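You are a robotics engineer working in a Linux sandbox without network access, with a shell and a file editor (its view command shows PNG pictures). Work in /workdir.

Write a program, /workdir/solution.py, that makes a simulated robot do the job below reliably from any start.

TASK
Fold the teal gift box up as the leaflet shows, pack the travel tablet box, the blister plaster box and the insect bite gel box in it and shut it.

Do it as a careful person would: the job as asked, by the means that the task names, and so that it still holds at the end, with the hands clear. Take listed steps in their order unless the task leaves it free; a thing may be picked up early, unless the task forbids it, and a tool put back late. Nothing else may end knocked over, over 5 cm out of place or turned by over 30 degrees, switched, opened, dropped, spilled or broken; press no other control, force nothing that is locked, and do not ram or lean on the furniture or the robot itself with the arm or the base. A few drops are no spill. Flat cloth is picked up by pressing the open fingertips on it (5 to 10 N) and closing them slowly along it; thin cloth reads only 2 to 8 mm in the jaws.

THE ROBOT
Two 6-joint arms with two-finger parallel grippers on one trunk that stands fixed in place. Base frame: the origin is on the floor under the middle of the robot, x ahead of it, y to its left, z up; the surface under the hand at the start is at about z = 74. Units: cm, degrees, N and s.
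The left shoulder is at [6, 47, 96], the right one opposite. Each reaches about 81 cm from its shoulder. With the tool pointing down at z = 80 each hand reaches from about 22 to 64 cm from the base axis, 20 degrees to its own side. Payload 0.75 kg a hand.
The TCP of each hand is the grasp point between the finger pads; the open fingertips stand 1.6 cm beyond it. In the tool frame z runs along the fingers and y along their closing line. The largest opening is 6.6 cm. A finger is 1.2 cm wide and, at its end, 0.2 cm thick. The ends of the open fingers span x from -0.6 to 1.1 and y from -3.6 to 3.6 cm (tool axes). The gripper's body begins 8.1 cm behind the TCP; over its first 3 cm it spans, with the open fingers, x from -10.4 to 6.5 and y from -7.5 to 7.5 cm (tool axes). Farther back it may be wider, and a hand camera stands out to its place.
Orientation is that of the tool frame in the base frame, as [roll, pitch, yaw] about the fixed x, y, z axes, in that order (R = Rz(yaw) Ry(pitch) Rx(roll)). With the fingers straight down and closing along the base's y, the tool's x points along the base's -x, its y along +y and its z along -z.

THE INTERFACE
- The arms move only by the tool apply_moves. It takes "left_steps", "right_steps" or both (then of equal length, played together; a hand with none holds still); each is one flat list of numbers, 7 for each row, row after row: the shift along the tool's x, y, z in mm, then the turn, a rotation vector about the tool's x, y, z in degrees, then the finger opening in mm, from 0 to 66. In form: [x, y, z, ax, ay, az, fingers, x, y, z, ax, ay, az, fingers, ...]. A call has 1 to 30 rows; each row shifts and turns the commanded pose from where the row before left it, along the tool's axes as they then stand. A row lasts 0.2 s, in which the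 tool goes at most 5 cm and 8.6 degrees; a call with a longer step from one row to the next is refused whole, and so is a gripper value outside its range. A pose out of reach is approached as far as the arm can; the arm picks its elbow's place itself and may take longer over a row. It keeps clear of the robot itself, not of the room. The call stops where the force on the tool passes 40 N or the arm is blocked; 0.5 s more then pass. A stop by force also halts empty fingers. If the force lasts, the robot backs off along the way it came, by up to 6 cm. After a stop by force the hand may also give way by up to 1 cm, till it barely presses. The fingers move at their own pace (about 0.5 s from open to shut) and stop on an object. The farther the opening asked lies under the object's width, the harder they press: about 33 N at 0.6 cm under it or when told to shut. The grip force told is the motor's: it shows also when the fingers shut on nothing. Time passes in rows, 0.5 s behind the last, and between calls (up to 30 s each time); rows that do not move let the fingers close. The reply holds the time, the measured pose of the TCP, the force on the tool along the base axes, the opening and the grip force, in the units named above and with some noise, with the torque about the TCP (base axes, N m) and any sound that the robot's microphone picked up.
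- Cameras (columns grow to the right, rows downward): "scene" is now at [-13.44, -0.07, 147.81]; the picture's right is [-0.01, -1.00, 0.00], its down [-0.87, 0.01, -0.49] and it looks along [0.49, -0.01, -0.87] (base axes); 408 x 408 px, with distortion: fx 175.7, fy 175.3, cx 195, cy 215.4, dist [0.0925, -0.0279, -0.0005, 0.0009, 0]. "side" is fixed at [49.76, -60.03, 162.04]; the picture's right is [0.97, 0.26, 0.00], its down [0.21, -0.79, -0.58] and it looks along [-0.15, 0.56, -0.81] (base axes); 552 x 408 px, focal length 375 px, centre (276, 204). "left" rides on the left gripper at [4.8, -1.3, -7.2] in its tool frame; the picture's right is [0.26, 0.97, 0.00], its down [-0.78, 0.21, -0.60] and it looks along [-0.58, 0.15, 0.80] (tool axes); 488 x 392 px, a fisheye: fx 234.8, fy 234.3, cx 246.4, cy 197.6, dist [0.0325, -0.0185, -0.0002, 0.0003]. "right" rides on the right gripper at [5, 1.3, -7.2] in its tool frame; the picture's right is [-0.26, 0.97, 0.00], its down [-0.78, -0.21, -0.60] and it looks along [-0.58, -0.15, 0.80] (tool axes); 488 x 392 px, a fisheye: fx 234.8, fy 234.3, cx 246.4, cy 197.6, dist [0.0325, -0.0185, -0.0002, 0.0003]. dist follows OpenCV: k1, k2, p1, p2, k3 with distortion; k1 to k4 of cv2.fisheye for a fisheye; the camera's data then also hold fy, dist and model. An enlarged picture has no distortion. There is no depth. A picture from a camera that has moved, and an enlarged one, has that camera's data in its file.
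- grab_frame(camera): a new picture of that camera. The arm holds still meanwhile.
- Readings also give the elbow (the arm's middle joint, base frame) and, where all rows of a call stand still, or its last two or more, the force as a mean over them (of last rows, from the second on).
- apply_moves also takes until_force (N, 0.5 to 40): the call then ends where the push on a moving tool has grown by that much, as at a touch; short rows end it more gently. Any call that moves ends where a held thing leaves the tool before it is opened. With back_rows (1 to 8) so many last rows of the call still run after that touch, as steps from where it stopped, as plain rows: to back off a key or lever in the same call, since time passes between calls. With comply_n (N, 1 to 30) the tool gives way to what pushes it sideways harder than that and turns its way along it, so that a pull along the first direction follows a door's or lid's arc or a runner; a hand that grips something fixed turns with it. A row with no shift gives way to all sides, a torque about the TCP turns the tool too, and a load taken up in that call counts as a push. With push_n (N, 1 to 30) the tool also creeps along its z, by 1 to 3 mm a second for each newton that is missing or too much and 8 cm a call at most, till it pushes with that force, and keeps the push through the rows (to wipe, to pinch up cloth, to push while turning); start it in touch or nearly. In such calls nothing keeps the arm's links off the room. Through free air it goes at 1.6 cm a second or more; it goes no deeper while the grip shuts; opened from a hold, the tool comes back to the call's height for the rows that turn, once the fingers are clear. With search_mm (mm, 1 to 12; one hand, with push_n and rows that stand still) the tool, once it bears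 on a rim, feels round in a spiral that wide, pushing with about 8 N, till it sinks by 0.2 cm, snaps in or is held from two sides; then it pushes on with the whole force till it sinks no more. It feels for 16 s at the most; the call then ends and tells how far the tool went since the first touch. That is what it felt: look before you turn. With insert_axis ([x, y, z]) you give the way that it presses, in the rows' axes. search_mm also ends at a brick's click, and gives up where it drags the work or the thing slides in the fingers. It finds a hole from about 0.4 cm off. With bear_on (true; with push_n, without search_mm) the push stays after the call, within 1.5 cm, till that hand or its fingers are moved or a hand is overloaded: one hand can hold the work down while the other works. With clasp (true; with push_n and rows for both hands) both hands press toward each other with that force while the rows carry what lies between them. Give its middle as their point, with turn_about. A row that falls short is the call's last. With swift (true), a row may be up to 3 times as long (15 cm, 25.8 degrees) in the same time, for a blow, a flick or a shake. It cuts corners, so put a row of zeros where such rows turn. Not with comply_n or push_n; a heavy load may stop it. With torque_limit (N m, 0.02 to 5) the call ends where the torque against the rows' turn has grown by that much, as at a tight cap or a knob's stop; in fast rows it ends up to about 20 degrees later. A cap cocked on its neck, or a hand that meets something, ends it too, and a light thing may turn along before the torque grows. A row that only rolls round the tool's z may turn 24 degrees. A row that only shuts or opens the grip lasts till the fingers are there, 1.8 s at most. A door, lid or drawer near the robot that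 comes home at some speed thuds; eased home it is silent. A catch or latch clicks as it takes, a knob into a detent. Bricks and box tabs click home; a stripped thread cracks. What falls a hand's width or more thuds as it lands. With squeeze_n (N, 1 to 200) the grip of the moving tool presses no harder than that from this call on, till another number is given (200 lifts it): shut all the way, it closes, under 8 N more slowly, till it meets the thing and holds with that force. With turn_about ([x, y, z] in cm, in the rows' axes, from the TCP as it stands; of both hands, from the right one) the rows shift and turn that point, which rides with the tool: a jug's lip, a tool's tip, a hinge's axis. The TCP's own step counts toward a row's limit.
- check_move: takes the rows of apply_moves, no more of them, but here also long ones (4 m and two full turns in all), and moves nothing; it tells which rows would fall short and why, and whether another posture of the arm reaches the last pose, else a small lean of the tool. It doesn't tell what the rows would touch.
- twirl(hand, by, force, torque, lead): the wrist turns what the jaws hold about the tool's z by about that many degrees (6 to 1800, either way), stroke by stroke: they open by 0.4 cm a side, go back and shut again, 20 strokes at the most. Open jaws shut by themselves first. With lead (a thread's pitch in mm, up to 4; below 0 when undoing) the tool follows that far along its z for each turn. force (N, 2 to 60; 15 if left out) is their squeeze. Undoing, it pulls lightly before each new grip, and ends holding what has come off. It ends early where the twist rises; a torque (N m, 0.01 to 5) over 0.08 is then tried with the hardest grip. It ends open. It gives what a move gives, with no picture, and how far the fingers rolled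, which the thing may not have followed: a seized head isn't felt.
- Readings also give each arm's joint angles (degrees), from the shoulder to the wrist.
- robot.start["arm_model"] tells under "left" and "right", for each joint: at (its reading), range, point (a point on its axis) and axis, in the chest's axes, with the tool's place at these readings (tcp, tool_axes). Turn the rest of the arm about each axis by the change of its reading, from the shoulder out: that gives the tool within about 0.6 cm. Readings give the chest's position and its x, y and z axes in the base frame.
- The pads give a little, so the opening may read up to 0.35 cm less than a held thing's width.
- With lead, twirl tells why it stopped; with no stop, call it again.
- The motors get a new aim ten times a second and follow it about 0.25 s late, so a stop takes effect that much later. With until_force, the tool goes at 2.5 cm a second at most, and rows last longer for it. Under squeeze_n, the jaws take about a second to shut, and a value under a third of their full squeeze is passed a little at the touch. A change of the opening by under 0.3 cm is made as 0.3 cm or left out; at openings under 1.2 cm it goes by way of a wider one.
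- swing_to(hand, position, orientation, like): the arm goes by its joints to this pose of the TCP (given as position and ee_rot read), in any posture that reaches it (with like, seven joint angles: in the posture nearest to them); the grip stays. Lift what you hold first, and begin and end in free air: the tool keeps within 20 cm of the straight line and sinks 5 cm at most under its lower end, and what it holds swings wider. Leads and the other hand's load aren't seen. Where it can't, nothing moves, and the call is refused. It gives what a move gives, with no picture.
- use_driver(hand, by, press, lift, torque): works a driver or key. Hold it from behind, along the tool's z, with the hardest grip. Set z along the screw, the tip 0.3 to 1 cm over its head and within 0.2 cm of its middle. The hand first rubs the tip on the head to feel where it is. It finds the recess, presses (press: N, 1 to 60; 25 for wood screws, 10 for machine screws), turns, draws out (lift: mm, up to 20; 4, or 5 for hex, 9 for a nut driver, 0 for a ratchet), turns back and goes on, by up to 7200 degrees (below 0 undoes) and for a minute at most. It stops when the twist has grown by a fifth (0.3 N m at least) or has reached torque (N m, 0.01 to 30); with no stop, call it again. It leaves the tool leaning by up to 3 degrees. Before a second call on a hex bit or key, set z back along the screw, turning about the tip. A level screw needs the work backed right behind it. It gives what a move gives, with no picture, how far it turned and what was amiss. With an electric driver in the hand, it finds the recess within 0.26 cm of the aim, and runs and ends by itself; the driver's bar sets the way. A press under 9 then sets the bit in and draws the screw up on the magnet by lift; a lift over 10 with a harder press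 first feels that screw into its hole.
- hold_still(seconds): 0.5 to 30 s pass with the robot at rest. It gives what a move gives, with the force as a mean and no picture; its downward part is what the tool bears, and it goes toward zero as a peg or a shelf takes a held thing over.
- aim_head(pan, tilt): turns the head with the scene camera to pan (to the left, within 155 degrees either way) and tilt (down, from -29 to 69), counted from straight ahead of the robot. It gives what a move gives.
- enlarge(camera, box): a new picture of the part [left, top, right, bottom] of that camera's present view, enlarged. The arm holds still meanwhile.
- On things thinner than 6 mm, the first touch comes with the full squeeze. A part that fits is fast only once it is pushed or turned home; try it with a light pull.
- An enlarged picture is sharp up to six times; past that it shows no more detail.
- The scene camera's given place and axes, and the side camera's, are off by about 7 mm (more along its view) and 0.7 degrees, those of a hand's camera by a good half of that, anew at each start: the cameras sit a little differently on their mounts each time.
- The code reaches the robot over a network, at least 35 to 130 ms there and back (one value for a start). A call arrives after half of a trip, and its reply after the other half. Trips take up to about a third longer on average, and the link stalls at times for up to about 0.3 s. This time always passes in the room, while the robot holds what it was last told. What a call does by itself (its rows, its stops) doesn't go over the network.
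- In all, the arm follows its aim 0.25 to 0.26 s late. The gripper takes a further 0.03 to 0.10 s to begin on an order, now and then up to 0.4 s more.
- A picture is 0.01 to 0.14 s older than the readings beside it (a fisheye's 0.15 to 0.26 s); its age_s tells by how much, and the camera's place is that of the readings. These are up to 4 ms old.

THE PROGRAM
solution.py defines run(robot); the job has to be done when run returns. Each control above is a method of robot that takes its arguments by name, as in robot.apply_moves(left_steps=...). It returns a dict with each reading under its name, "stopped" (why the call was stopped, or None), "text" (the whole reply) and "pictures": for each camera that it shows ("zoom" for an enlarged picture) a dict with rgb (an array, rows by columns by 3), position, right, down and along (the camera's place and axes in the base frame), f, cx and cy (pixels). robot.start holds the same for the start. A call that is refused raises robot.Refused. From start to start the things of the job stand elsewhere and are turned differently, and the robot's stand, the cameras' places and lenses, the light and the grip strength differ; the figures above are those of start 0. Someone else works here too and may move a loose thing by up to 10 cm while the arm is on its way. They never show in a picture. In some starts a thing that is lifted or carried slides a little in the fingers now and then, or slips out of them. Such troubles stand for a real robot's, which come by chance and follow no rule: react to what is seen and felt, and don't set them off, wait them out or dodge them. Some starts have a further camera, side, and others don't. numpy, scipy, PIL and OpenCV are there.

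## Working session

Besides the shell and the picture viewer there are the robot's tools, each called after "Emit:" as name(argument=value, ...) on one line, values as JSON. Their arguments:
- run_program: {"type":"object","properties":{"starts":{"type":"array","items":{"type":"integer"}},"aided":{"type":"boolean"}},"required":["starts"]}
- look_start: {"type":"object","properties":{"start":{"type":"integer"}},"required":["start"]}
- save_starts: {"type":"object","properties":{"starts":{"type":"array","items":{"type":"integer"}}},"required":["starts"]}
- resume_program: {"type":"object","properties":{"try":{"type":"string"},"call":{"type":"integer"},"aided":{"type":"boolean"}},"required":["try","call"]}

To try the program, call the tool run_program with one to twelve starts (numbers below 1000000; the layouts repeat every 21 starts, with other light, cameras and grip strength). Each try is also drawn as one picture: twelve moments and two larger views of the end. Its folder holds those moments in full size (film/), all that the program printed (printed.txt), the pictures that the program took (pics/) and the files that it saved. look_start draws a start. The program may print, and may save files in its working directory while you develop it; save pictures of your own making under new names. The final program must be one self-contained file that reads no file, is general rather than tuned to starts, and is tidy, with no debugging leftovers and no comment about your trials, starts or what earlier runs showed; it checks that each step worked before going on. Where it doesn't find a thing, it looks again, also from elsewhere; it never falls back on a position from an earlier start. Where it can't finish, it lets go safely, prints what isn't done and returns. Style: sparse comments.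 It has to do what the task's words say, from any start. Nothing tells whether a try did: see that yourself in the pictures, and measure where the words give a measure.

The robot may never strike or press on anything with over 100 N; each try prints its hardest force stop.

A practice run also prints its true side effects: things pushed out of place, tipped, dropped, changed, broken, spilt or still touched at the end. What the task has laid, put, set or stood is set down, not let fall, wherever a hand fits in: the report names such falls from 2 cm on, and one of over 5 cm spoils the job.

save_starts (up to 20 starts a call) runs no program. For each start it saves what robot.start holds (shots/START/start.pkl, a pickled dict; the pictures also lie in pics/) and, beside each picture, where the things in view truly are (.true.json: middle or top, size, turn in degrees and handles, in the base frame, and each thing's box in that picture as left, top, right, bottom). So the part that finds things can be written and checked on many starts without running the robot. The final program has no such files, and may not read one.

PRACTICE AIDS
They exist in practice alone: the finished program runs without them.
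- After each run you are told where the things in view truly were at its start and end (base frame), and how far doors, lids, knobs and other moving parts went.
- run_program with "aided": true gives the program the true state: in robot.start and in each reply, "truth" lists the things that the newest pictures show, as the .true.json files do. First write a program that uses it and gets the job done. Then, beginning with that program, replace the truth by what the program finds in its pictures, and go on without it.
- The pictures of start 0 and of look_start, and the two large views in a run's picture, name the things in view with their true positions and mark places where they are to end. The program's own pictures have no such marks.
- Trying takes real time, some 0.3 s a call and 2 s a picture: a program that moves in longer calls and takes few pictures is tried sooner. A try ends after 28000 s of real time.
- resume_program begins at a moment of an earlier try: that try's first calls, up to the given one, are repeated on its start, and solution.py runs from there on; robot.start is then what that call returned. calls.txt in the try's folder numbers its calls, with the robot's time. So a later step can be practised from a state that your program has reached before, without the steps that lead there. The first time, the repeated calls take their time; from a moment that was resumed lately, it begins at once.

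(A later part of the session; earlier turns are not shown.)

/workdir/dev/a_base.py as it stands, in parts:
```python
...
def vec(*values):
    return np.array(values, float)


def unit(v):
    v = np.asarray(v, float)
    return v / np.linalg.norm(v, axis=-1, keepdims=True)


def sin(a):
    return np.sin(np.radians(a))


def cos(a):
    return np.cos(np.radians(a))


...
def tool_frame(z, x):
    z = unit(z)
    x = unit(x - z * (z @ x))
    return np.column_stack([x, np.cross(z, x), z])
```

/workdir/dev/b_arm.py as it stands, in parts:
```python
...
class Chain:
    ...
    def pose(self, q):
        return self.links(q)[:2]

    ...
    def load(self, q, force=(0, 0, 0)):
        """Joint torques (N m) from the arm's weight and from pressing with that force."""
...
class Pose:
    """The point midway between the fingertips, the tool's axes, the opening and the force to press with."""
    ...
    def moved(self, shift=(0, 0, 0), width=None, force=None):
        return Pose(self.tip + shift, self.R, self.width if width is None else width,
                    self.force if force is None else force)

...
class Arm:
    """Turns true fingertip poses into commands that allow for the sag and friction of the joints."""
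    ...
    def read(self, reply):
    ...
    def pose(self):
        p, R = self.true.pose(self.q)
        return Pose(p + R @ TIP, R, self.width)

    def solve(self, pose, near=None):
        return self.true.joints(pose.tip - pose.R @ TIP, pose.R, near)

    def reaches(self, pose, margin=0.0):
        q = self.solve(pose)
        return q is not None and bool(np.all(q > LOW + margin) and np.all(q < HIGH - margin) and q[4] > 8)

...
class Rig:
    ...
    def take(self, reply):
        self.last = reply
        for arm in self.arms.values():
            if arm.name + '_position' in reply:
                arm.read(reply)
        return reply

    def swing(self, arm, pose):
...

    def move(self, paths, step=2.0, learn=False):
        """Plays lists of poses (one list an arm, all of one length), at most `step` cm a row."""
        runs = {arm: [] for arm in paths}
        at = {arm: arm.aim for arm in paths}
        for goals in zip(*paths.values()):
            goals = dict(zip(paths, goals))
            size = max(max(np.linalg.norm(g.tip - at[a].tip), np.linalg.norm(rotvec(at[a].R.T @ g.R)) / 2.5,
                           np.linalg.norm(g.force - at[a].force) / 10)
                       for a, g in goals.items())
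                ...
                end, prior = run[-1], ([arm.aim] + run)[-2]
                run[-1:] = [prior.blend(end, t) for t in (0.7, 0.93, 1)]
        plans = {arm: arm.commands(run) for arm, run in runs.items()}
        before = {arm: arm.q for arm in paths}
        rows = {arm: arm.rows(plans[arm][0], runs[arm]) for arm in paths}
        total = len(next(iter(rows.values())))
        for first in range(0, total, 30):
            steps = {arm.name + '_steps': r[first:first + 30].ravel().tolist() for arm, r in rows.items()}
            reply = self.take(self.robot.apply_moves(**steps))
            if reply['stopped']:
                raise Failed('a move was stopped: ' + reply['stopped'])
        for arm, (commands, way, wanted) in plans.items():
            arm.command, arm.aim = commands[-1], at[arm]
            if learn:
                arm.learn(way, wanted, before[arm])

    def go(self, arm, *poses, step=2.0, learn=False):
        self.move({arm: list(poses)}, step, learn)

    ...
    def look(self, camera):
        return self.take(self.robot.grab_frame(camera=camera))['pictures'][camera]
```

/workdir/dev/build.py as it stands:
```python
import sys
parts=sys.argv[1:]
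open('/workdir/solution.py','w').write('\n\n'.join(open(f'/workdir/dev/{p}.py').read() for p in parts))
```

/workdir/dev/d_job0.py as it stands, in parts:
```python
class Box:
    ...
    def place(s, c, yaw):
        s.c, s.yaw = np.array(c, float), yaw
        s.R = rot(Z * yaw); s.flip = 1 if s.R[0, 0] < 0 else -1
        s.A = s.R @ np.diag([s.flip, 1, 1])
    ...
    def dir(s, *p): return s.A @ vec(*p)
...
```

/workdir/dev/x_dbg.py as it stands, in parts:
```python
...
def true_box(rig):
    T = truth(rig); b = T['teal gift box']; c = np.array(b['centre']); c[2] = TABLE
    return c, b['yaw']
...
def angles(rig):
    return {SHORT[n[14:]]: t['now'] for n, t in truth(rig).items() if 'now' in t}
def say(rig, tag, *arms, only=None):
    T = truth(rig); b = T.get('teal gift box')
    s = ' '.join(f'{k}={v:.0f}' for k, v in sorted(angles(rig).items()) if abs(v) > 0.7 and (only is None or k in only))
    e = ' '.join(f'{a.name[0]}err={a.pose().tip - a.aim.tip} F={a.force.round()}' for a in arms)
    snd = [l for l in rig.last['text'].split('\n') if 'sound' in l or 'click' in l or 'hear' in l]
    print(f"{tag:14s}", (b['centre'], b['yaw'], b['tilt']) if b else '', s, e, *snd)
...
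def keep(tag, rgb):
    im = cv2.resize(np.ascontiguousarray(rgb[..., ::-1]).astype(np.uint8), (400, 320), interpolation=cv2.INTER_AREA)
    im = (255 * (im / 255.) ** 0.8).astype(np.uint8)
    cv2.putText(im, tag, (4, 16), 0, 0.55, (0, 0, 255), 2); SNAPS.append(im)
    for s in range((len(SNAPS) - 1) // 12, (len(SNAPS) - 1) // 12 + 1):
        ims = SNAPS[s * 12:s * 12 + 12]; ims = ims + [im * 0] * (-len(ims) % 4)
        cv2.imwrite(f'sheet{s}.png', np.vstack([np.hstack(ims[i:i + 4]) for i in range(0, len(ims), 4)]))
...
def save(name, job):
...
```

```bash
cd /workdir && python3 - <<'E'
s=open('dev/b_arm.py').read()
s=s.replace("def move(self, paths, step=2.0, learn=False):","def move(self, paths, step=2.0, learn=False, **options):")
s=s.replace("self.robot.apply_moves(**steps))","self.robot.apply_moves(**steps, **options))")
s=s.replace("def go(self, arm, *poses, step=2.0, learn=False):\n        self.move({arm: list(poses)}, step, learn)","def go(self, arm, *poses, step=2.0, learn=False, **options):\n        self.move({arm: list(poses)}, step, learn, **options)")
open('dev/b_arm.py','w').write(s)
E
cat > dev/e2.py <<'E'
def run(robot):
    job = load('014_start2/closed', robot)
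    rig, box, F, B = job.rig, job.box, job.front, job.back
    def straddle(I, O, f=0, v=0.0, lean=20):
        I, O = vec(8.65 + I[0], v, I[1]), vec(8.65 + O[0], v, O[1])
        y = unit(O - I); z = np.cross(y, Y) * -1
        z = z * np.sign(-z[2]); z = z * cos(lean) - Y * sin(lean)
        p = box.pose((I + O) / 2 + Z * 0.5 * sin(lean), z, (0, -1, 0), np.linalg.norm(O - I) - 0.14)
        return p.moved(force=-f * Z)
    def where():
        p = B.pose(); c, yaw = true_box(rig); y = p.R[:, 1] * np.sign(p.R[:, 1] @ box.dir(1, 0, 0)) * (p.width / 2 + 0.07)
        low = Z * 0.5 * abs(p.R[2, 0])
        return ' '.join(str((box.A.T @ (p.tip - low + s * y - c) - vec(8.65, 0, 0))[[0, 2]]) for s in (-1, 1)) + f' w={p.width} g={rig.last[B.name + "_gripper_force"]}'
    arc = lambda a, d: straddle((-d, 0.2), (4.8 * cos(a), 4.8 * sin(a)), 22).moved(width=3.0)
    rig.go(B, arc(0, 1.0).moved(width=B.aim.width), step=0.3); say(rig, 'press ' + where(), B)
    rig.go(B, arc(0, 1.0), step=0.3, squeeze_n=13); say(rig, 'squeeze ' + where(), B)
    for a, d in ((6, 0.9), (12, 0.9), (20, 0.9), (30, 0.9), (40, 0.9), (48, 0.9), (55, 0.9)):
        rig.go(B, arc(a, d), step=0.3); say(rig, f'arc {a} ' + where(), B)
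        if a in (12, 40): keep(str(a), rig.look(B.name)['rgb'])
    rig.go(B, B.aim.moved(width=6.6)); rig.go(B, B.aim.moved(4 * Z, force=0 * Z)); say(rig, 'rest')
    save('lifted', job)
E
python3 dev/build.py a_base b_arm c_see x_dbg d_job0 e2
```

```text
(no output)
```

Emit:
resume_program(try="014_start2", call=36, aided=true)

```text
start 2: the program crashed; ended at 82 s after 10 calls; force stops 0; side effects: travel box right side is still touched; picture: runs/015_start2/film.png
truly, at the start (base frame, cm): teal gift box middle [46.1, -2.9, 74.1], turned -172.0 degrees; travel tablet box middle [46.4, 24.7, 74.9], turned -97.0 degrees; teal gift box inside top [46.1, -3.1, 74.3], turned -172.0 degrees; blister plaster box middle [56.5, 35.1, 74.8], turned 12.0 degrees; insect bite gel box middle [62.9, -39.7, 75.0], turned 103.0 degrees; teal gift box inner wall middle [43.9, 12.4, 74.1], turned to 0.0 degrees (shut 90.0, open 0.0); teal gift box wall top middle [44.3, 9.8, 74.1], turned to -0.0 degrees (shut 90.0, open 0.0); teal gift box front wall middle [44.7, 7.1, 74.1], turned to -0.0 degrees (shut 90.0, open 0.0); teal gift box right front ear middle [33.7, 5.7, 74.1], turned to -0.0 degrees (shut 90.0, open 0.0); teal gift box left front ear middle [55.6, 8.8, 74.1], turned to -0.0 degrees (shut 90.0, open 0.0); teal gift box right back ear middle [36.5, -14.4, 74.1], turned to 0.0 degrees (shut 90.0, open 0.0); teal gift box right side middle [35.1, -4.4, 74.1], turned to 0.0 degrees (shut 90.0, open 0.0); teal gift box right lid wing middle [38.9, -24.0, 74.1], turned to 0.0 degrees (shut 90.0, open 0.0); teal gift box back wall middle [47.4, -12.9, 74.1], turned to -0.0 degrees (shut 90.0, open 0.0); teal gift box left side middle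 [57.0, -1.4, 74.1], turned to 0.0 degrees (shut 90.0, open 0.0); teal gift box lid middle [48.8, -22.4, 74.1], turned to 0.0 degrees (shut 90.0, open 0.0)
truly, at the end (base frame, cm): teal gift box middle [46.2, -2.8, 74.1], turned -172.0 degrees; travel tablet box middle [46.4, 24.7, 74.9], turned -97.0 degrees; teal gift box inside top [46.2, -3.0, 74.3], turned -172.0 degrees; blister plaster box middle [56.5, 35.1, 74.8], turned 12.0 degrees; insect bite gel box middle [62.9, -39.7, 75.0], turned 103.0 degrees; teal gift box right side middle [35.8, -4.2, 75.7], turned to 41.2 degrees (shut 90.0, open 0.0); teal gift box right back ear middle [37.2, -14.1, 75.7], turned to 0.0 degrees (shut 90.0, open 0.0); teal gift box right front ear middle [34.5, 6.0, 75.7], turned to 0.0 degrees (shut 90.0, open 0.0); teal gift box back wall middle [47.5, -12.8, 74.2], turned to 0.0 degrees (shut 90.0, open 0.0); teal gift box front wall middle [44.8, 7.2, 74.2], turned to 0.0 degrees (shut 90.0, open 0.0); teal gift box wall top middle [44.5, 9.9, 74.2], turned to -0.0 degrees (shut 90.0, open 0.0); teal gift box right lid wing middle [38.9, -23.9, 74.2], turned to 0.0 degrees (shut 90.0, open 0.0); teal gift box inner wall middle [44.1, 12.6, 74.2], turned to -0.0 degrees (shut 90.0, open 0.0); teal gift box left side middle [57.2, -1.3, 74.2], turned to -0.0 degrees (shut 90.0, open 0.0); teal gift box lid middle [48.8, -22.3, 74.2], turned to -0.0 degrees (shut 90.0, open 0.0); teal gift box left back ear middle [58.5, -11.3, 74.2], turned to 0.0 degrees (shut 90.0, open 0.0)
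truly, parts that move: teal gift box inner wall turns from 90 (shut) to 0 (open) degrees: 0 at the start, 0 to 0 on the way, -0 at the end; teal gift box wall top turns from 90 (shut) to 0 (open) degrees: -0 at the start, -0 to -0 on the way, -0 at the end; teal gift box front wall turns from 90 (shut) to 0 (open) degrees: -0 at the start, -0 to -0 on the way, 0 at the end; teal gift box right front ear turns from 90 (shut) to 0 (open) degrees: -0 at the start, -0 to -0 on the way, 0 at the end; teal gift box left front ear turns from 90 (shut) to 0 (open) degrees: -0 at the start, -0 to -0 on the way, -0 at the end; teal gift box right back ear turns from 90 (shut) to 0 (open) degrees: 0 at the start, 0 to 0 on the way, 0 at the end; teal gift box right side turns from 90 (shut) to 0 (open) degrees: 0 at the start, 0 to 41.2 on the way, 41.2 at the end; teal gift box right lid wing turns from 90 (shut) to 0 (open) degrees: 0 at the start, 0 to 0 on the way, 0 at the end
press [-1.15  0.29] [4.69 0.06] w=5.71 g=4.8 ([46.0, -2.9, 74.1], -172.0, 0)  rerr=[ 0.03 -0.01  0.08] F=[-8. -6. 20.]
squeeze [-1.16  0.32] [4.67 0.09] w=5.69 g=12.0 ([46.0, -2.9, 74.1], -172.0, 0)  rerr=[0.04 0.01 0.1 ] F=[-5. -8. 22.]
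arc 6 [-0.96  0.28] [4.64 0.53] w=5.47 g=10.8 ([46.0, -2.9, 74.1], -172.0, 0) RS=6 rerr=[-0.   -0.01  0.06] F=[-9. -8. 20.]
arc 12 [-0.94  0.32] [4.53 1.07] w=5.38 g=11.0 ([46.0, -2.9, 74.1], -172.0, 0) RS=12 rerr=[0.   0.   0.09] F=[-10. -10.  20.]
arc 20 [-0.33  0.34] [4.38 1.56] w=4.73 g=10.0 ([46.0, -2.9, 74.1], -172.0, 0) RS=18 rerr=[-0.32 -0.05  0.03] F=[-12. -10.  19.]
arc 30 [-0.25  0.34] [4.07 2.19] w=4.56 g=11.4 ([46.0, -2.9, 74.1], -172.0, 0) RS=26 rerr=[-0.38 -0.07 -0.05] F=[-15. -10.  20.]
arc 40 [-0.1   0.37] [3.78 2.84] w=4.46 g=10.5 ([46.1, -2.8, 74.1], -172.0, 0) RS=35 rerr=[-0.44 -0.04 -0.06] F=[-17. -13.  22.]
arc 48 [-0.12  0.44] [3.42 3.31] w=4.42 g=12.7 ([46.2, -2.8, 74.1], -172.0, 0) RS=41 rerr=[-0.39  0.   -0.05] F=[-17. -13.  21.]
Traceback (most recent call last):
  File "solution.py", line 535, in run
    rig.go(B, arc(a, d), step=0.3); say(rig, f'arc {a} ' + where(), B)
    ~~~~~~^^^^^^^^^^^^^^^^^^^^^^^^
  File "solution.py", line 255, in go
    self.move({arm: list(poses)}, step, learn, **options)
    ~~~~~~~~~^^^^^^^^^^^^^^^^^^^^^^^^^^^^^^^^^^^^^^^^^^^^
  File "solution.py", line 240, in move
    plans = {arm: arm.commands(run) for arm, run in runs.items()}
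                  ~~~~~~~~~~~~^^^^^
  File "solution.py", line 175, in commands
    raise Failed('a pose is out of reach of the %s arm' % self.name)
<run_path>.Failed: a pose is out of reach of the right arm
```

```bash
cd /workdir
cat > dev/e2.py <<'E'
def run(robot):
    job = load('014_start2/closed', robot)
    rig, box, F, B = job.rig, job.box, job.front, job.back
    def jaw(I, t, w, f=0, v=0.0, lean=20):
        y = vec(cos(t), 0, sin(t)); z = vec(sin(t), 0, -cos(t)) * cos(lean) - Y * sin(lean)
        return box.pose(vec(8.65 + I[0], v, I[1]) + y * (w / 2 + 0.07) + Z * 0.5 * sin(lean), z, (0, -1, 0), w).moved(force=-f * Z)
    def where():
        p = B.pose(); c, yaw = true_box(rig); y = p.R[:, 1] * np.sign(p.R[:, 1] @ box.dir(1, 0, 0)) * (p.width / 2 + 0.07)
        low = Z * 0.5 * abs(p.R[2, 0])
        return ' '.join(str((box.A.T @ (p.tip - low + s * y - c) - vec(8.65, 0, 0))[[0, 2]]) for s in (-1, 1)) + f' w={p.width} g={rig.last[B.name + "_gripper_force"]}'
    S = lambda tag: say(rig, tag + ' ' + where(), B, only=['RS'])
    rig.go(B, jaw((-1, 0.2), -2, 5.7, 22), step=0.3); S('press')
    rig.go(B, jaw((-1, 0.2), -2, 5.7, 22).moved(width=3), step=0.3, squeeze_n=13); S('squeeze')
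    rig.go(B, *[jaw((-d, 0.2), t, 4.7 + d, 22).moved(width=3) for t, d in ((10, 0.8), (20, 0.3), (30, 0.2), (40, 0.1))], step=0.6); S('rolled')
    rig.go(B, B.aim.moved(width=6.6)); rig.go(B, jaw((-1, 0.8), 20, 6.6), jaw((-1, 0.6), -2, 6.6)); S('rest')
    save('lifted', job)
    for n in range(4):
        a = angles(rig)['RS']; w = 4.8 * cos(a) + 0.3
        rig.go(B, jaw((-0.6, 0.2), -2, 6.0), jaw((-0.6, 0.2), -2, 6.0, 22), step=0.5)
        rig.go(B, jaw((-0.4, 0.2), -2, w, 22), step=0.5); S('touch')
        rig.go(B, B.aim.moved(width=0), B.aim.moved(width=0), squeeze_n=22); S('squeeze')
        for t in (15, 30, 40):
            rig.go(B, jaw((-0.2, 0.2), t, B.width, 22).moved(width=0), step=0.6); S(f'roll {t}')
        rig.go(B, jaw((-0.3, 0.2), 0, B.width, 10).moved(width=0), step=1); S('unroll')
        rig.go(B, jaw((-1, 0.6), -2, 6.6)); S('rest')
E
python3 dev/build.py a_base b_arm c_see x_dbg d_job0 e2
```

```text
(no output)
```

Emit:
resume_program(try="014_start2", call=36, aided=true)

```text
start 2: the program ran to its end; ended at 146 s after 37 calls; force stops 0; side effects: none; picture: runs/016_start2/film.png
truly, at the start (base frame, cm): teal gift box middle [46.1, -2.9, 74.1], turned -172.0 degrees; travel tablet box middle [46.4, 24.7, 74.9], turned -97.0 degrees; teal gift box inside top [46.1, -3.1, 74.3], turned -172.0 degrees; blister plaster box middle [56.5, 35.1, 74.8], turned 12.0 degrees; insect bite gel box middle [62.9, -39.7, 75.0], turned 103.0 degrees; teal gift box inner wall middle [43.9, 12.4, 74.1], turned to 0.0 degrees (shut 90.0, open 0.0); teal gift box wall top middle [44.3, 9.8, 74.1], turned to -0.0 degrees (shut 90.0, open 0.0); teal gift box front wall middle [44.7, 7.1, 74.1], turned to -0.0 degrees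 (shut 90.0, open 0.0); teal gift box right front ear middle [33.7, 5.7, 74.1], turned to -0.0 degrees (shut 90.0, open 0.0); teal gift box left front ear middle [55.6, 8.8, 74.1], turned to -0.0 degrees (shut 90.0, open 0.0); teal gift box right back ear middle [36.5, -14.4, 74.1], turned to 0.0 degrees (shut 90.0, open 0.0); teal gift box right side middle [35.1, -4.4, 74.1], turned to 0.0 degrees (shut 90.0, open 0.0); teal gift box right lid wing middle [38.9, -24.0, 74.1], turned to 0.0 degrees (shut 90.0, open 0.0); teal gift box back wall middle [47.4, -12.9, 74.1], turned to -0.0 degrees (shut 90.0, open 0.0); teal gift box left side middle [57.0, -1.4, 74.1], turned to 0.0 degrees (shut 90.0, open 0.0); teal gift box lid middle [48.8, -22.4, 74.1], turned to 0.0 degrees (shut 90.0, open 0.0)
truly, at the end (base frame, cm): teal gift box middle [46.8, -2.0, 74.2], turned -175.0 degrees; travel tablet box middle [46.4, 24.7, 74.9], turned -97.0 degrees; teal gift box inside top [46.8, -2.2, 74.3], turned -175.0 degrees; blister plaster box middle [56.5, 35.1, 74.8], turned 12.0 degrees; insect bite gel box middle [62.9, -39.7, 75.0], turned 103.0 degrees; teal gift box right side middle [36.0, -2.9, 75.3], turned to 27.2 degrees (shut 90.0, open 0.0); teal gift box right back ear middle [36.8, -12.8, 75.2], turned to 0.0 degrees (shut 90.0, open 0.0); teal gift box right front ear middle [35.2, 7.3, 75.2], turned to 0.0 degrees (shut 90.0, open 0.0); teal gift box back wall middle [47.6, -12.0, 74.2], turned to -0.0 degrees (shut 90.0, open 0.0); teal gift box right lid wing middle [38.4, -22.7, 74.2], turned to 0.1 degrees (shut 90.0, open 0.0); teal gift box front wall middle [46.0, 8.1, 74.2], turned to 0.1 degrees (shut 90.0, open 0.0); teal gift box wall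 top middle [45.7, 10.8, 74.2], turned to -0.0 degrees (shut 90.0, open 0.0); teal gift box lid middle [48.4, -21.5, 74.2], turned to 0.0 degrees (shut 90.0, open 0.0); teal gift box inner wall middle [45.5, 13.5, 74.2], turned to -0.0 degrees (shut 90.0, open 0.0); teal gift box left side middle [57.8, -1.1, 74.2], turned to 0.0 degrees (shut 90.0, open 0.0); teal gift box left back ear middle [58.6, -11.1, 74.2], turned to 0.0 degrees (shut 90.0, open 0.0)
truly, parts that move: teal gift box inner wall turns from 90 (shut) to 0 (open) degrees: 0 at the start, 0 to 0 on the way, -0 at the end; teal gift box wall top turns from 90 (shut) to 0 (open) degrees: -0 at the start, -0 to -0 on the way, -0 at the end; teal gift box front wall turns from 90 (shut) to 0 (open) degrees: -0 at the start, -0 to 0.1 on the way, 0.1 at the end; teal gift box right front ear turns from 90 (shut) to 0 (open) degrees: -0 at the start, -0 to -0 on the way, 0 at the end; teal gift box left front ear turns from 90 (shut) to 0 (open) degrees: -0 at the start, -0 to -0 on the way, -0 at the end; teal gift box right back ear turns from 90 (shut) to 0 (open) degrees: 0 at the start, 0 to 0 on the way, 0 at the end; teal gift box right side turns from 90 (shut) to 0 (open) degrees: 0 at the start, 0 to 62.7 on the way, 27.2 at the end; teal gift box right lid wing turns from 90 (shut) to 0 (open) degrees: 0 at the start, 0 to 0.1 on the way, 0.1 at the end
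4.46 0.18] w=4.27 g=19.2 ([46.2, -2.9, 74.2], -174.0, 0) RS=16 rerr=[-0.07 -0.09  0.15] F=[-10. -10.  23.]
roll 15 [-0.05  0.38] [4.21 1.47] w=4.25 g=18.1 ([46.2, -2.9, 74.1], -174.0, 0) RS=32 rerr=[-0.03 -0.12  0.15] F=[-9. -8. 20.]
roll 30 [-0.12  0.43] [3.7  2.54] w=4.22 g=17.9 ([46.2, -2.9, 74.1], -174.0, 0) RS=47 rerr=[ 0.03 -0.14  0.17] F=[-13. -12.  21.]
roll 40 [-0.21  0.46] [3.19 3.19] w=4.22 g=17.0 ([46.2, -2.9, 74.1], -174.0, 0) RS=57 rerr=[ 0.1  -0.13  0.19] F=[-14. -12.  20.]
unroll [1.24 0.93] [4.31 0.9 ] w=2.93 g=18.8 ([46.8, -2.8, 74.1], -176.0, 0) RS=26 rerr=[-0.23  0.28  0.72] F=[ 4.  6. 10.]
rest [-0.18  0.47] [6.55 0.27] w=6.6 g=0.1 ([46.8, -2.8, 74.2], -176.0, 0) RS=24 rerr=[-0.1  -0.06 -0.12] F=[ 8.  8. -7.]
touch [0.07 0.35] [4.87 0.15] w=4.66 g=0.0 ([46.5, -2.9, 74.2], -176.0, 0) RS=19 rerr=[-0.07  0.02  0.14] F=[-3. -3. 21.]
squeeze [-0.    0.34] [4.38 0.16] w=4.25 g=19.2 ([46.3, -3.0, 74.2], -177.0, 0) RS=19 rerr=[0.   0.01 0.13] F=[-3. -5. 23.]
roll 15 [0.02 0.47] [4.11 1.52] w=4.08 g=17.3 ([46.3, -3.0, 74.1], -177.0, 0) RS=36 rerr=[ 0.05 -0.06  0.22] F=[-9. -8. 19.]
roll 30 [-0.04  0.51] [3.59 2.51] w=4.01 g=17.7 ([46.3, -3.0, 74.1], -177.0, 0) RS=52 rerr=[ 0.06 -0.12  0.24] F=[-11. -10.  21.]
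roll 40 [-0.08  0.57] [3.06 3.13] w=3.91 g=17.1 ([46.3, -2.9, 74.1], -177.0, 0) RS=63 rerr=[ 0.13 -0.21  0.28] F=[-17. -15.  22.]
unroll [1.08 0.99] [4.1  0.96] w=2.88 g=19.3 ([46.8, -2.4, 74.1], -175.0, 0) RS=29 rerr=[-0.14  0.25  0.78] F=[ 3.  6. 12.]
rest [-0.21  0.56] [6.53 0.36] w=6.6 g=0.0 ([46.8, -2.3, 74.2], -175.0, 0) RS=28 rerr=[-0.01 -0.04 -0.02] F=[11. 11. -7.]
touch [0.15 0.39] [4.78 0.2 ] w=4.49 g=0.1 ([46.4, -2.5, 74.2], -176.0, 0) RS=18 rerr=[-0.15 -0.13  0.18] F=[ -9. -10.  22.]
squeeze [0.17 0.36] [4.51 0.19] w=4.2 g=19.7 ([46.3, -2.6, 74.2], -176.0, 0) RS=18 rerr=[-0.14 -0.14  0.16] F=[-5. -7. 23.]
roll 15 [0.04 0.42] [4.2  1.47] w=4.15 g=18.1 ([46.3, -2.6, 74.1], -176.0, 0) RS=35 rerr=[ 0.04 -0.16  0.18] F=[-10. -10.  20.]
roll 30 [-0.02  0.5 ] [3.67 2.55] w=4.08 g=18.7 ([46.3, -2.5, 74.1], -176.0, 0) RS=51 rerr=[ 0.11 -0.2   0.24] F=[-12. -12.  21.]
roll 40 [-0.07  0.53] [3.14 3.16] w=4.01 g=17.5 ([46.3, -2.5, 74.1], -176.0, 0) RS=62 rerr=[ 0.18 -0.28  0.26] F=[-15. -14.  23.]
unroll [1.12 0.87] [4.24 0.86] w=2.98 g=17.9 ([46.8, -2.0, 74.1], -175.0, 0) RS=28 rerr=[-0.12  0.23  0.67] F=[ 1.  1. 10.]
rest [-0.17  0.48] [6.57 0.24] w=6.6 g=0.2 ([46.8, -2.0, 74.2], -175.0, 0) RS=27 rerr=[-0.01 -0.03 -0.12] F=[10. 10. -8.]
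```

```bash
cd /workdir && head -20 runs/016_start2/printed.txt
```

```text
press [-1.16  0.31] [4.69 0.07] w=5.71 g=3.9 ([46.0, -2.9, 74.1], -172.0, 0)  rerr=[ 0.05 -0.01  0.09] F=[-2. -2. 20.]
squeeze [-1.08  0.31] [4.65 0.09] w=5.59 g=12.3 ([46.0, -2.9, 74.1], -172.0, 0)  rerr=[ 0.04 -0.    0.1 ] F=[ 4.  0. 21.]
rolled [-0.24  0.33] [3.37 3.26] w=4.51 g=13.1 ([46.0, -2.9, 74.1], -172.0, 0) RS=42 rerr=[ 0.13 -0.04 -0.03] F=[-11.  -9.  21.]
rest [-0.29  0.55] [6.39 0.32] w=6.55 g=0.1 ([46.7, -2.7, 74.2], -172.0, 0) RS=16 rerr=[-0.06 -0.05 -0.05] F=[10. 10. -6.]
CHECKPOINT lifted call 41
touch [-0.06  0.34] [4.95 0.12] w=4.87 g=0.1 ([46.4, -2.8, 74.2], -172.0, 0) RS=13 rerr=[ 0.   -0.12  0.12] F=[-7. -7. 20.]
squeeze [0.01 0.34] [4.52 0.14] w=4.37 g=18.5 ([46.3, -2.9, 74.2], -172.0, 0) RS=13 rerr=[ 0.08 -0.14  0.13] F=[-3. -6. 20.]
roll 15 [-0.08  0.41] [4.22 1.51] w=4.3 g=18.6 ([46.3, -2.9, 74.1], -172.0, 0) RS=30 rerr=[ 0.13 -0.13  0.18] F=[-9. -8. 20.]
roll 30 [-0.14  0.44] [3.72 2.58] w=4.27 g=18.0 ([46.3, -2.9, 74.1], -172.0, 0) RS=45 rerr=[ 0.15 -0.16  0.18] F=[-12. -11.  21.]
roll 40 [-0.23  0.45] [3.2  3.22] w=4.27 g=18.3 ([46.3, -2.9, 74.1], -172.0, 0) RS=55 rerr=[ 0.23 -0.17  0.18] F=[-13. -12.  22.]
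unroll [1.25 0.86] [4.41 0.83] w=3.02 g=18.2 ([46.9, -2.7, 74.1], -174.0, 0) RS=21 rerr=[-0.14  0.29  0.65] F=[5. 5. 9.]
rest [-0.2  0.4] [6.54 0.2 ] w=6.6 g=0.0 ([46.9, -2.7, 74.2], -174.0, 0) RS=20 rerr=[ 0.01  0.02 -0.19] F=[ 9.  9. -7.]
touch [0.02 0.37] [4.95 0.16] w=4.8 g=0.1 ([46.3, -2.8, 74.2], -174.0, 0) RS=16 rerr=[-0.18 -0.11  0.15] F=[ -9. -10.  20.]
squeeze [0.06 0.35] [4.46 0.18] w=4.27 g=19.2 ([46.2, -2.9, 74.2], -174.0, 0) RS=16 rerr=[-0.07 -0.09  0.15] F=[-10. -10.  23.]
roll 15 [-0.05  0.38] [4.21 1.47] w=4.25 g=18.1 ([46.2, -2.9, 74.1], -174.0, 0) RS=32 rerr=[-0.03 -0.12  0.15] F=[-9. -8. 20.]
roll 30 [-0.12  0.43] [3.7  2.54] w=4.22 g=17.9 ([46.2, -2.9, 74.1], -174.0, 0) RS=47 rerr=[ 0.03 -0.14  0.17] F=[-13. -12.  21.]
roll 40 [-0.21  0.46] [3.19 3.19] w=4.22 g=17.0 ([46.2, -2.9, 74.1], -174.0, 0) RS=57 rerr=[ 0.1  -0.13  0.19] F=[-14. -12.  20.]
unroll [1.24 0.93] [4.31 0.9 ] w=2.93 g=18.8 ([46.8, -2.8, 74.1], -176.0, 0) RS=26 rerr=[-0.23  0.28  0.72] F=[ 4.  6. 10.]
rest [-0.18  0.47] [6.55 0.27] w=6.6 g=0.1 ([46.8, -2.8, 74.2], -176.0, 0) RS=24 rerr=[-0.1  -0.06 -0.12] F=[ 8.  8. -7.]
touch [0.07 0.35] [4.87 0.15] w=4.66 g=0.0 ([46.5, -2.9, 74.2], -176.0, 0) RS=19 rerr=[-0.07  0.02  0.14] F=[-3. -3. 21.]
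```

```bash
cd /workdir && cat > dev/e2.py <<'E'
def run(robot):
    job = load('016_start2/lifted', robot)
    rig, box, F, B = job.rig, job.box, job.front, job.back
    box.place(true_box(rig)[0], box.yaw)
    def tool(C, t, w, f=0, v=0.0, lean=20):
        z = vec(sin(t), 0, -cos(t)) * cos(lean) - Y * sin(lean)
        return box.pose(vec(8.65 + C[0], v, C[1]) + Z * 0.5 * sin(lean), z, (0, -1, 0), w).moved(force=-f * Z)
    fork = lambda t, r, w, f=0: tool((-r * sin(t), 0.1 + r * cos(t)), t, w, f)
    def where():
        p = B.pose(); c, yaw = true_box(rig); y = p.R[:, 1] * np.sign(p.R[:, 1] @ box.dir(1, 0, 0)) * (p.width / 2 + 0.07)
        low = Z * 0.5 * abs(p.R[2, 0])
        return ' '.join(str((box.A.T @ (p.tip - low + s * y - c) - vec(8.65, 0, 0))[[0, 2]]) for s in (-1, 1)) + f' w={p.width} g={rig.last[B.name + "_gripper_force"]}'
    S = lambda tag: say(rig, tag + ' ' + where(), B, only=['RS'])
    rig.go(B, tool((3.0, 3.0), -20, 6.6), tool((3.2, 2.2), -35, 6.0), fork(-35, 2.3, 5.6), step=0.7); S('placed')
    rig.go(B, fork(-35, 2.3, 0), fork(-35, 2.3, 0), squeeze_n=200); S('shut')
    keep('shut', rig.look(B.name)['rgb'])
    for top in (0, 20, 42):
        rig.go(B, *[fork(t, 2.2, 0, 3) for t in np.linspace(-35 if top == 0 else -20, top, 6)], step=0.8); S(f'roll {top}')
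        if top == 42: save('over', job)
        rig.go(B, *[fork(t, 2.2, 0, 3) for t in np.linspace(top, -45 + top * 0.6, 5)], step=0.8); S('back')
        rig.go(B, B.aim.moved(width=3.0, force=0 * Z)); S('rest')
        rig.go(B, fork(-45 + top * 0.6, 2.2, 0))
    rig.go(B, *[fork(t, 2.2, 0, 3) for t in np.linspace(-20, 42, 6)], step=0.8); S(f'roll')
    outer = lambda a, t, w, f=0, r=3.2: tool((r * cos(a) + 0.1 * sin(a) - w / 2 * cos(t), 0.1 + r * sin(a) - 0.1 * cos(a) - w / 2 * sin(t)), t, w, f)
    rig.go(B, outer(130, 42, 2.0, 2, 2.6), outer(135, 25, 4.0, 3, 2.8), step=0.5); S('open')
    for a, t in ((145, 12), (160, 5), (177, 0)):
        rig.go(B, outer(a, t, 6.0, 6, 2.8), step=0.5); S(f'press {a}')
    keep('flat', rig.look(B.name)['rgb'])
    rig.go(B, *[outer(a, 0, 6.6, 0, 3.0) for a in (160, 140, 120, 100, 80, 60)], step=0.8); S('rest')
    rig.take(robot.hold_still(seconds=20)); S('wait')
E
python3 dev/build.py a_base b_arm c_see x_dbg d_job0 e2
```

```text
(no output)
```

Emit:
resume_program(try="016_start2", call=41, aided=true)

```text
start 2: the program crashed; ended at 76 s after 0 calls; force stops 0; side effects: none; picture: runs/017_start2/film.png
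truly, at the start (base frame, cm): teal gift box middle [46.1, -2.9, 74.1], turned -172.0 degrees; travel tablet box middle [46.4, 24.7, 74.9], turned -97.0 degrees; teal gift box inside top [46.1, -3.1, 74.3], turned -172.0 degrees; blister plaster box middle [56.5, 35.1, 74.8], turned 12.0 degrees; insect bite gel box middle [62.9, -39.7, 75.0], turned 103.0 degrees; teal gift box inner wall middle [43.9, 12.4, 74.1], turned to 0.0 degrees (shut 90.0, open 0.0); teal gift box wall top middle [44.3, 9.8, 74.1], turned to -0.0 degrees (shut 90.0, open 0.0); teal gift box front wall middle [44.7, 7.1, 74.1], turned to -0.0 degrees (shut 90.0, open 0.0); teal gift box right front ear middle [33.7, 5.7, 74.1], turned to -0.0 degrees (shut 90.0, open 0.0); teal gift box left front ear middle [55.6, 8.8, 74.1], turned to -0.0 degrees (shut 90.0, open 0.0); teal gift box right back ear middle [36.5, -14.4, 74.1], turned to 0.0 degrees (shut 90.0, open 0.0); teal gift box right side middle [35.1, -4.4, 74.1], turned to 0.0 degrees (shut 90.0, open 0.0); teal gift box right lid wing middle [38.9, -24.0, 74.1], turned to 0.0 degrees (shut 90.0, open 0.0); teal gift box back wall middle [47.4, -12.9, 74.1], turned to -0.0 degrees (shut 90.0, open 0.0); teal gift box left side middle [57.0, -1.4, 74.1], turned to 0.0 degrees (shut 90.0, open 0.0); teal gift box lid middle [48.8, -22.4, 74.1], turned to 0.0 degrees (shut 90.0, open 0.0)
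truly, at the end (base frame, cm): teal gift box middle [46.7, -2.7, 74.2], turned -172.0 degrees; travel tablet box middle [46.4, 24.7, 74.9], turned -97.0 degrees; teal gift box inside top [46.7, -2.9, 74.3], turned -172.0 degrees; blister plaster box middle [56.5, 35.1, 74.8], turned 12.0 degrees; insect bite gel box middle [62.9, -39.7, 75.0], turned 103.0 degrees; teal gift box right side middle [35.8, -4.2, 74.8], turned to 16.2 degrees (shut 90.0, open 0.0); teal gift box right back ear middle [37.1, -14.1, 74.8], turned to 0.0 degrees (shut 90.0, open 0.0); teal gift box right front ear middle [34.5, 6.0, 74.8], turned to 0.0 degrees (shut 90.0, open 0.0); teal gift box back wall middle [48.0, -12.7, 74.2], turned to -0.0 degrees (shut 90.0, open 0.0); teal gift box front wall middle [45.4, 7.2, 74.2], turned to 0.1 degrees (shut 90.0, open 0.0); teal gift box wall top middle [45.0, 10.0, 74.2], turned to -0.0 degrees (shut 90.0, open 0.0); teal gift box right lid wing middle [39.3, -23.8, 74.2], turned to 0.0 degrees (shut 90.0, open 0.0); teal gift box inner wall middle [44.7, 12.6, 74.2], turned to -0.0 degrees (shut 90.0, open 0.0); teal gift box lid middle [49.2, -22.2, 74.1], turned to 0.0 degrees (shut 90.0, open 0.0); teal gift box left side middle [57.7, -1.3, 74.2], turned to 0.0 degrees (shut 90.0, open 0.0); teal gift box left back ear middle [58.9, -11.2, 74.2], turned to 0.0 degrees (shut 90.0, open 0.0)
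truly, parts that move: teal gift box inner wall turns from 90 (shut) to 0 (open) degrees: 0 at the start, 0 to 0 on the way, -0 at the end; teal gift box wall top turns from 90 (shut) to 0 (open) degrees: -0 at the start, -0 to -0 on the way, -0 at the end; teal gift box front wall turns from 90 (shut) to 0 (open) degrees: -0 at the start, -0 to 0.1 on the way, 0.1 at the end; teal gift box right front ear turns from 90 (shut) to 0 (open) degrees: -0 at the start, -0 to -0 on the way, 0 at the end; teal gift box left front ear turns from 90 (shut) to 0 (open) degrees: -0 at the start, -0 to -0 on the way, -0 at the end; teal gift box right back ear turns from 90 (shut) to 0 (open) degrees: 0 at the start, 0 to 0 on the way, 0 at the end; teal gift box right side turns from 90 (shut) to 0 (open) degrees: 0 at the start, 0 to 41.5 on the way, 16.2 at the end; teal gift box right lid wing turns from 90 (shut) to 0 (open) degrees: 0 at the start, 0 to 0 on the way, 0 at the end
Traceback (most recent call last):
  File "solution.py", line 531, in run
    rig.go(B, tool((3.0, 3.0), -20, 6.6), tool((3.2, 2.2), -35, 6.0), fork(-35, 2.3, 5.6), step=0.7); S('placed')
    ~~~~~~^^^^^^^^^^^^^^^^^^^^^^^^^^^^^^^^^^^^^^^^^^^^^^^^^^^^^^^^^^^^^^^^^^^^^^^^^^^^^^^^^^^^^^^^^^
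  File "solution.py", line 255, in go
    self.move({arm: list(poses)}, step, learn, **options)
    ~~~~~~~~~^^^^^^^^^^^^^^^^^^^^^^^^^^^^^^^^^^^^^^^^^^^^
  File "solution.py", line 240, in move
    plans = {arm: arm.commands(run) for arm, run in runs.items()}
                  ~~~~~~~~~~~~^^^^^
  File "solution.py", line 175, in commands
    raise Failed('a pose is out of reach of the %s arm' % self.name)
<run_path>.Failed: a pose is out of reach of the right arm
```

```bash
cd /workdir && head -6 runs/017_start2/printed.txt
```

```text
Traceback (most recent call last):
  File "solution.py", line 531, in run
```

```bash
cd /workdir && cat > dev/off.py <<'E'
import pickle, sys
src = ''.join(open(f'/workdir/dev/{p}.py').read() + '\n' for p in ('a_base', 'b_arm', 'c_see'))
exec(src)
np.set_printoptions(precision=1, suppress=True, linewidth=200)
START = pickle.load(open('/workdir/shots/0/start.pkl', 'rb'))
L, R_ = Arm('left', START), Arm('right', START)
E
cat > dev/an6.py <<'E'
exec(open('/workdir/dev/off.py').read())
# tilt range about a hinge along y (side panels), for right arm; u toward robot
def rng(arm, p, out, along, lean, sx):
    ok = []
    for t in range(-50, 51, 5):
        z = (out * sin(t) - Z * cos(t)) * cos(lean) + along * sin(lean)
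        pose = Pose(p + (-out * sin(t) + Z * cos(t)) * 2.3, tool_frame(z, along * sx), 0)
        ok.append('#' if arm.reaches(pose, 1) else '.')
    return ''.join(ok)
for cx in (34, 38, 42, 46):
  for y in (-15, -5, 0):
    for lean, sx in ((0, 1), (20, 1), (30, 1), (20, -1), (40, -1)):
        print(cx, y, lean, sx, 'near', rng(R_, vec(cx - 8.65, y, 74), -X, Y, lean, sx), ' far', rng(R_, vec(cx + 8.65, y, 74), X, Y, lean, sx))
print(R_.solve(Pose(vec(36, -4, 76), tool_frame(vec(sin(35), 0.3, -cos(35)), Y), 0)))
print(R_.solve(Pose(vec(36, -4, 76), tool_frame(vec(sin(35), 0.3, -cos(35)), -Y), 0)))
print(START['arm_model']['right'])
E
python3 dev/an6.py
```

```text
34 -15 0 1 near #######.#############  far ....###########..####
34 -15 20 1 near #######..############  far .##############..####
34 -15 30 1 near ######.##############  far #################....
34 -15 20 -1 near #######..############  far ..#############..####
34 -15 40 -1 near ###...##.############  far ###############.####.
34 -5 0 1 near ######..#############  far .......#########..###
34 -5 20 1 near #######.#############  far ....#################
34 -5 30 1 near #######..############  far ...############..####
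34 -5 20 -1 near #####################  far .....################
34 -5 40 -1 near #####...#############  far ..#############.##...
34 0 0 1 near #####...###########..  far ..........######...##
34 0 20 1 near #######.#############  far ......##########.####
34 0 30 1 near ######...############  far .....##########..####
34 0 20 -1 near #####################  far .......##############
34 0 40 -1 near ######..#############  far ....#############...#
38 -15 0 1 near ######..#############  far ......##########.####
38 -15 20 1 near ######..#############  far ...############..####
38 -15 30 1 near #####.###############  far ...###############...
38 -15 20 -1 near ######..#############  far ....###########..####
38 -15 40 -1 near ##...##..############  far ..#############.#####
38 -5 0 1 near #####...############.  far .........#######...##
38 -5 20 1 near #####################  far ......##########.####
38 -5 30 1 near ######..#############  far .....##########...###
38 -5 20 -1 near #####################  far .......##############
38 -5 40 -1 near ####..#.#############  far ....############.##..
38 0 0 1 near #####...#########....  far ............#####..##
38 0 20 1 near ######.##############  far ........#########.###
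38 0 30 1 near ######..#############  far .......#########..###
38 0 20 -1 near ####################.  far .........############
38 0 40 -1 near #####.###############  far ......##########.#...
42 -15 0 1 near #####..##############  far ........#########.###
42 -15 20 1 near ######..#############  far ......##########..###
42 -15 30 1 near ###..################  far .....##############..
42 -15 20 -1 near ######..#############  far ......##########..###
42 -15 40 -1 near ....###.#############  far ....############.####
42 -5 0 1 near #####..###########...  far ...........######..##
42 -5 20 1 near ######.##############  far ........#########.###
42 -5 30 1 near ######..#############  far .......#########...##
42 -5 20 -1 near #####################  far .........############
42 -5 40 -1 near ###..#.##############  far .......#############.
42 0 0 1 near ####...########......  far ..............####..#
42 0 20 1 near #####..############..  far ..........#######.###
42 0 30 1 near #####..##############  far .........########..##
42 0 20 -1 near ###################..  far ...........##########
42 0 40 -1 near ####...##############  far ........#########.#..
46 -15 0 1 near #####..#############.  far .........########..##
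46 -15 20 1 near #####..##############  far ........#########..##
46 -15 30 1 near ##...################  far .......#############.
46 -15 20 -1 near #####..##############  far ........#########..##
46 -15 40 -1 near ...###.##############  far ......###########.###
46 -5 0 1 near ####..##########.....  far .............#####..#
46 -5 20 1 near #####.#############..  far ..........###########
46 -5 30 1 near #####..##############  far .........########..##
46 -5 20 -1 near ###################..  far ...........##########
46 -5 40 -1 near ##..##.##############  far .........########.###
46 0 0 1 near ###...########.......  far ................###..
46 0 20 1 near #####.###########....  far ............######.##
46 0 30 1 near ####...############..  far ...........######...#
46 0 20 -1 near #################....  far .............########
46 0 40 -1 near ###..###############.  far ...........#######.#.
[  63.3   36.1  106.7  -78.8   21.6 -140.4]
[ 64.2  36.7 104.6 -74.6  22.5  35.9]
{'at': [53.53, 24.69, 0.0, 63.7, 0.01, 92.61, 53.48], 'range': [[-175.0, 175.0], [-104.0, 70.0], [0.0, 0.0], [2.0, 178.0], [-175.0, 175.0], [-105.0, 126.0], [-175.0, 175.0]], 'point': [[6.0, -47.0, -4.81], [6.0, -47.0, 0.0], [6.0, -47.0, 0.0], [16.66, -32.57, 24.77], [28.55, -16.5, 25.33], [34.49, -8.46, 25.62], [34.38, -8.6, 15.14]], 'axis': [[0.0, 0.0, 1.0], [-0.8041, 0.5944, 0.0], [0.0, 0.0, 0.0], [-0.8041, 0.5944, 0.0], [0.5942, 0.8038, 0.0282], [-0.8042, 0.5944, 0.0003], [-0.0105, -0.0138, -0.9999]], 'slides': [False, False, False, False, False, False, False], 'tcp': [34.29, -8.73, 5.64], 'tool_axes': [[-1.0, 0.0, 0.0097], [-0.0001, 0.9999, -0.0138], [-0.0097, -0.0138, -0.9999]]}
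```

```bash
cd /workdir && python3 - <<'E'
s=open('dev/e2.py').read()
s=s.replace("z, (0, -1, 0), w).moved(force=-f * Z)\n    fork","z, (0, 1, 0), w).moved(force=-f * Z)\n    fork").replace("lean=20","lean=17")
s=s.replace("    rig.go(B, tool((3.0, 3.0), -20, 6.6),","""    for t in range(-40, 46, 10): print(t, B.solve(fork(t, 2.3, 0)))
    rig.go(B, B.aim.moved(8 * Z)); rig.swing(B, tool((3, 9), 0, 6.6))
    rig.go(B, tool((3.0, 3.0), -20, 6.6),""")
open('dev/e2.py','w').write(s)
E
python3 dev/build.py a_base b_arm c_see x_dbg d_job0 e2
```

```text
(no output)
```

Emit:
resume_program(try="016_start2", call=41, aided=true)

```text
start 2: the program crashed; ended at 121 s after 15 calls; force stops 0; side effects: none; picture: runs/018_start2/film.png
truly, at the start (base frame, cm): teal gift box middle [46.1, -2.9, 74.1], turned -172.0 degrees; travel tablet box middle [46.4, 24.7, 74.9], turned -97.0 degrees; teal gift box inside top [46.1, -3.1, 74.3], turned -172.0 degrees; blister plaster box middle [56.5, 35.1, 74.8], turned 12.0 degrees; insect bite gel box middle [62.9, -39.7, 75.0], turned 103.0 degrees; teal gift box inner wall middle [43.9, 12.4, 74.1], turned to 0.0 degrees (shut 90.0, open 0.0); teal gift box wall top middle [44.3, 9.8, 74.1], turned to -0.0 degrees (shut 90.0, open 0.0); teal gift box front wall middle [44.7, 7.1, 74.1], turned to -0.0 degrees (shut 90.0, open 0.0); teal gift box right front ear middle [33.7, 5.7, 74.1], turned to -0.0 degrees (shut 90.0, open 0.0); teal gift box left front ear middle [55.6, 8.8, 74.1], turned to -0.0 degrees (shut 90.0, open 0.0); teal gift box right back ear middle [36.5, -14.4, 74.1], turned to 0.0 degrees (shut 90.0, open 0.0); teal gift box right side middle [35.1, -4.4, 74.1], turned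 to 0.0 degrees (shut 90.0, open 0.0); teal gift box right lid wing middle [38.9, -24.0, 74.1], turned to 0.0 degrees (shut 90.0, open 0.0); teal gift box back wall middle [47.4, -12.9, 74.1], turned to -0.0 degrees (shut 90.0, open 0.0); teal gift box left side middle [57.0, -1.4, 74.1], turned to 0.0 degrees (shut 90.0, open 0.0); teal gift box lid middle [48.8, -22.4, 74.1], turned to 0.0 degrees (shut 90.0, open 0.0)
truly, at the end (base frame, cm): teal gift box middle [49.7, -2.8, 74.2], turned -175.0 degrees; travel tablet box middle [46.4, 24.7, 74.9], turned -97.0 degrees; teal gift box inside top [49.7, -3.0, 74.3], turned -175.0 degrees; blister plaster box middle [56.5, 35.1, 74.8], turned 12.0 degrees; insect bite gel box middle [62.9, -39.7, 75.0], turned 103.0 degrees; teal gift box right side middle [38.8, -3.8, 74.8], turned to 15.0 degrees (shut 90.0, open 0.0); teal gift box right back ear middle [39.7, -13.8, 74.8], turned to -0.0 degrees (shut 90.0, open 0.0); teal gift box right front ear middle [37.9, 6.4, 74.8], turned to -0.0 degrees (shut 90.0, open 0.0); teal gift box back wall middle [50.6, -12.8, 74.2], turned to -0.1 degrees (shut 90.0, open 0.0); teal gift box front wall middle [48.8, 7.2, 74.2], turned to 0.1 degrees (shut 90.0, open 0.0); teal gift box wall top middle [48.6, 10.0, 74.2], turned to -0.0 degrees (shut 90.0, open 0.0); teal gift box right lid wing middle [41.5, -23.6, 74.2], turned to 0.0 degrees (shut 90.0, open 0.0); teal gift box inner wall middle [48.3, 12.6, 74.2], turned to -0.0 degrees (shut 90.0, open 0.0); teal gift box lid middle [51.5, -22.4, 74.1], turned to 0.1 degrees (shut 90.0, open 0.0); teal gift box left side middle [60.8, -1.8, 74.2], turned to 0.0 degrees (shut 90.0, open 0.0); teal gift box left back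 ear middle [61.6, -11.8, 74.2], turned to 0.0 degrees (shut 90.0, open 0.0)
truly, parts that move: teal gift box inner wall turns from 90 (shut) to 0 (open) degrees: 0 at the start, 0 to 0 on the way, -0 at the end; teal gift box wall top turns from 90 (shut) to 0 (open) degrees: -0 at the start, -0 to -0 on the way, -0 at the end; teal gift box front wall turns from 90 (shut) to 0 (open) degrees: -0 at the start, -0 to 0.1 on the way, 0.1 at the end; teal gift box right front ear turns from 90 (shut) to 0 (open) degrees: -0 at the start, -0 to -0 on the way, -0 at the end; teal gift box left front ear turns from 90 (shut) to 0 (open) degrees: -0 at the start, -0 to -0 on the way, -0 at the end; teal gift box right back ear turns from 90 (shut) to 0 (open) degrees: 0 at the start, 0 to 0 on the way, -0 at the end; teal gift box right side turns from 90 (shut) to 0 (open) degrees: 0 at the start, 0 to 16.3 on the way, 15 at the end; teal gift box right lid wing turns from 90 (shut) to 0 (open) degrees: 0 at the start, 0 to 0 on the way, 0 at the end
-40 [  63.73   36.55  109.01 -103.92   19.28   53.51]
-30 [ 60.04  35.43 104.33 -56.06  13.19   5.94]
-20 [ 56.36  36.21  98.01 -10.65  20.13 -38.61]
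-10 [ 52.87  38.8   90.15   6.43  32.64 -54.12]
0 [ 49.67  43.11  80.74  14.12  46.32 -59.36]
10 [ 46.84  49.1   69.56  18.87  60.38 -60.49]
20 [ 44.4   57.01  55.8   22.76  74.94 -59.03]
30 [ 42.34  68.41  36.1   27.07  91.26 -54.42]
40 None
placed [-0.74  3.6 ] [4.   0.26] w=5.66 g=0.0 ([47.1, -2.8, 74.2], -173.0, 0) RS=16 rerr=[ 0.09 -0.1  -0.09] F=[-6. -8.  6.]
shut [4.17 1.9 ] [4.29 1.82] w=0.0 g=26.1 ([49.7, -2.8, 74.2], -175.0, 0) RS=16 rerr=[ 0.07 -0.13 -0.16] F=[ 1. -1. -5.]
roll 0 [2.94 2.01] [3.08 2.01] w=0.0 g=25.6 ([49.7, -2.8, 74.2], -175.0, 0) RS=16 rerr=[-0.04 -0.1  -0.29] F=[-11. -12.   3.]
back [4.65 1.34] [4.75 1.24] w=0.0 g=26.0 ([49.7, -2.8, 74.2], -175.0, 0) RS=15 rerr=[-0.17 -0.14 -0.41] F=[1. 3. 3.]
rest [3.38 2.76] [5.67 0.48] w=3.1 g=0.1 ([49.7, -2.8, 74.2], -175.0, 0) RS=15 rerr=[-0.01 -0.02 -0.08] F=[-1. -2. -7.]
roll 20 [2.14 1.96] [2.27 2.  ] w=0.0 g=25.8 ([49.7, -2.8, 74.2], -175.0, 0) RS=15 rerr=[ 0.02 -0.11 -0.2 ] F=[-15. -14.   3.]
back [4.2  1.64] [4.31 1.57] w=0.0 g=25.6 ([49.7, -2.8, 74.2], -175.0, 0) RS=15 rerr=[-0.08 -0.12 -0.36] F=[2. 2. 2.]
rest [2.84 2.86] [5.51 1.11] w=3.05 g=0.0 ([49.7, -2.8, 74.2], -175.0, 0) RS=15 rerr=[-0.01 -0.04  0.02] F=[ 0.  2. -6.]
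Traceback (most recent call last):
  File "solution.py", line 537, in run
    rig.go(B, *[fork(t, 2.2, 0, 3) for t in np.linspace(-35 if top == 0 else -20, top, 6)], step=0.8); S(f'roll {top}')
    ~~~~~~^^^^^^^^^^^^^^^^^^^^^^^^^^^^^^^^^^^^^^^^^^^^^^^^^^^^^^^^^^^^^^^^^^^^^^^^^^^^^^^^^^^^^^^^^^^
  File "solution.py", line 255, in go
    self.move({arm: list(poses)}, step, learn, **options)
    ~~~~~~~~~^^^^^^^^^^^^^^^^^^^^^^^^^^^^^^^^^^^^^^^^^^^^
  File "solution.py", line 240, in move
    plans = {arm: arm.commands(run) for arm, run in runs.items()}
                  ~~~~~~~~~~~~^^^^^
  File "solution.py", line 175, in commands
    raise Failed('a pose is out of reach of the %s arm' % self.name)
<run_path>.Failed: a pose is out of reach of the right arm
```

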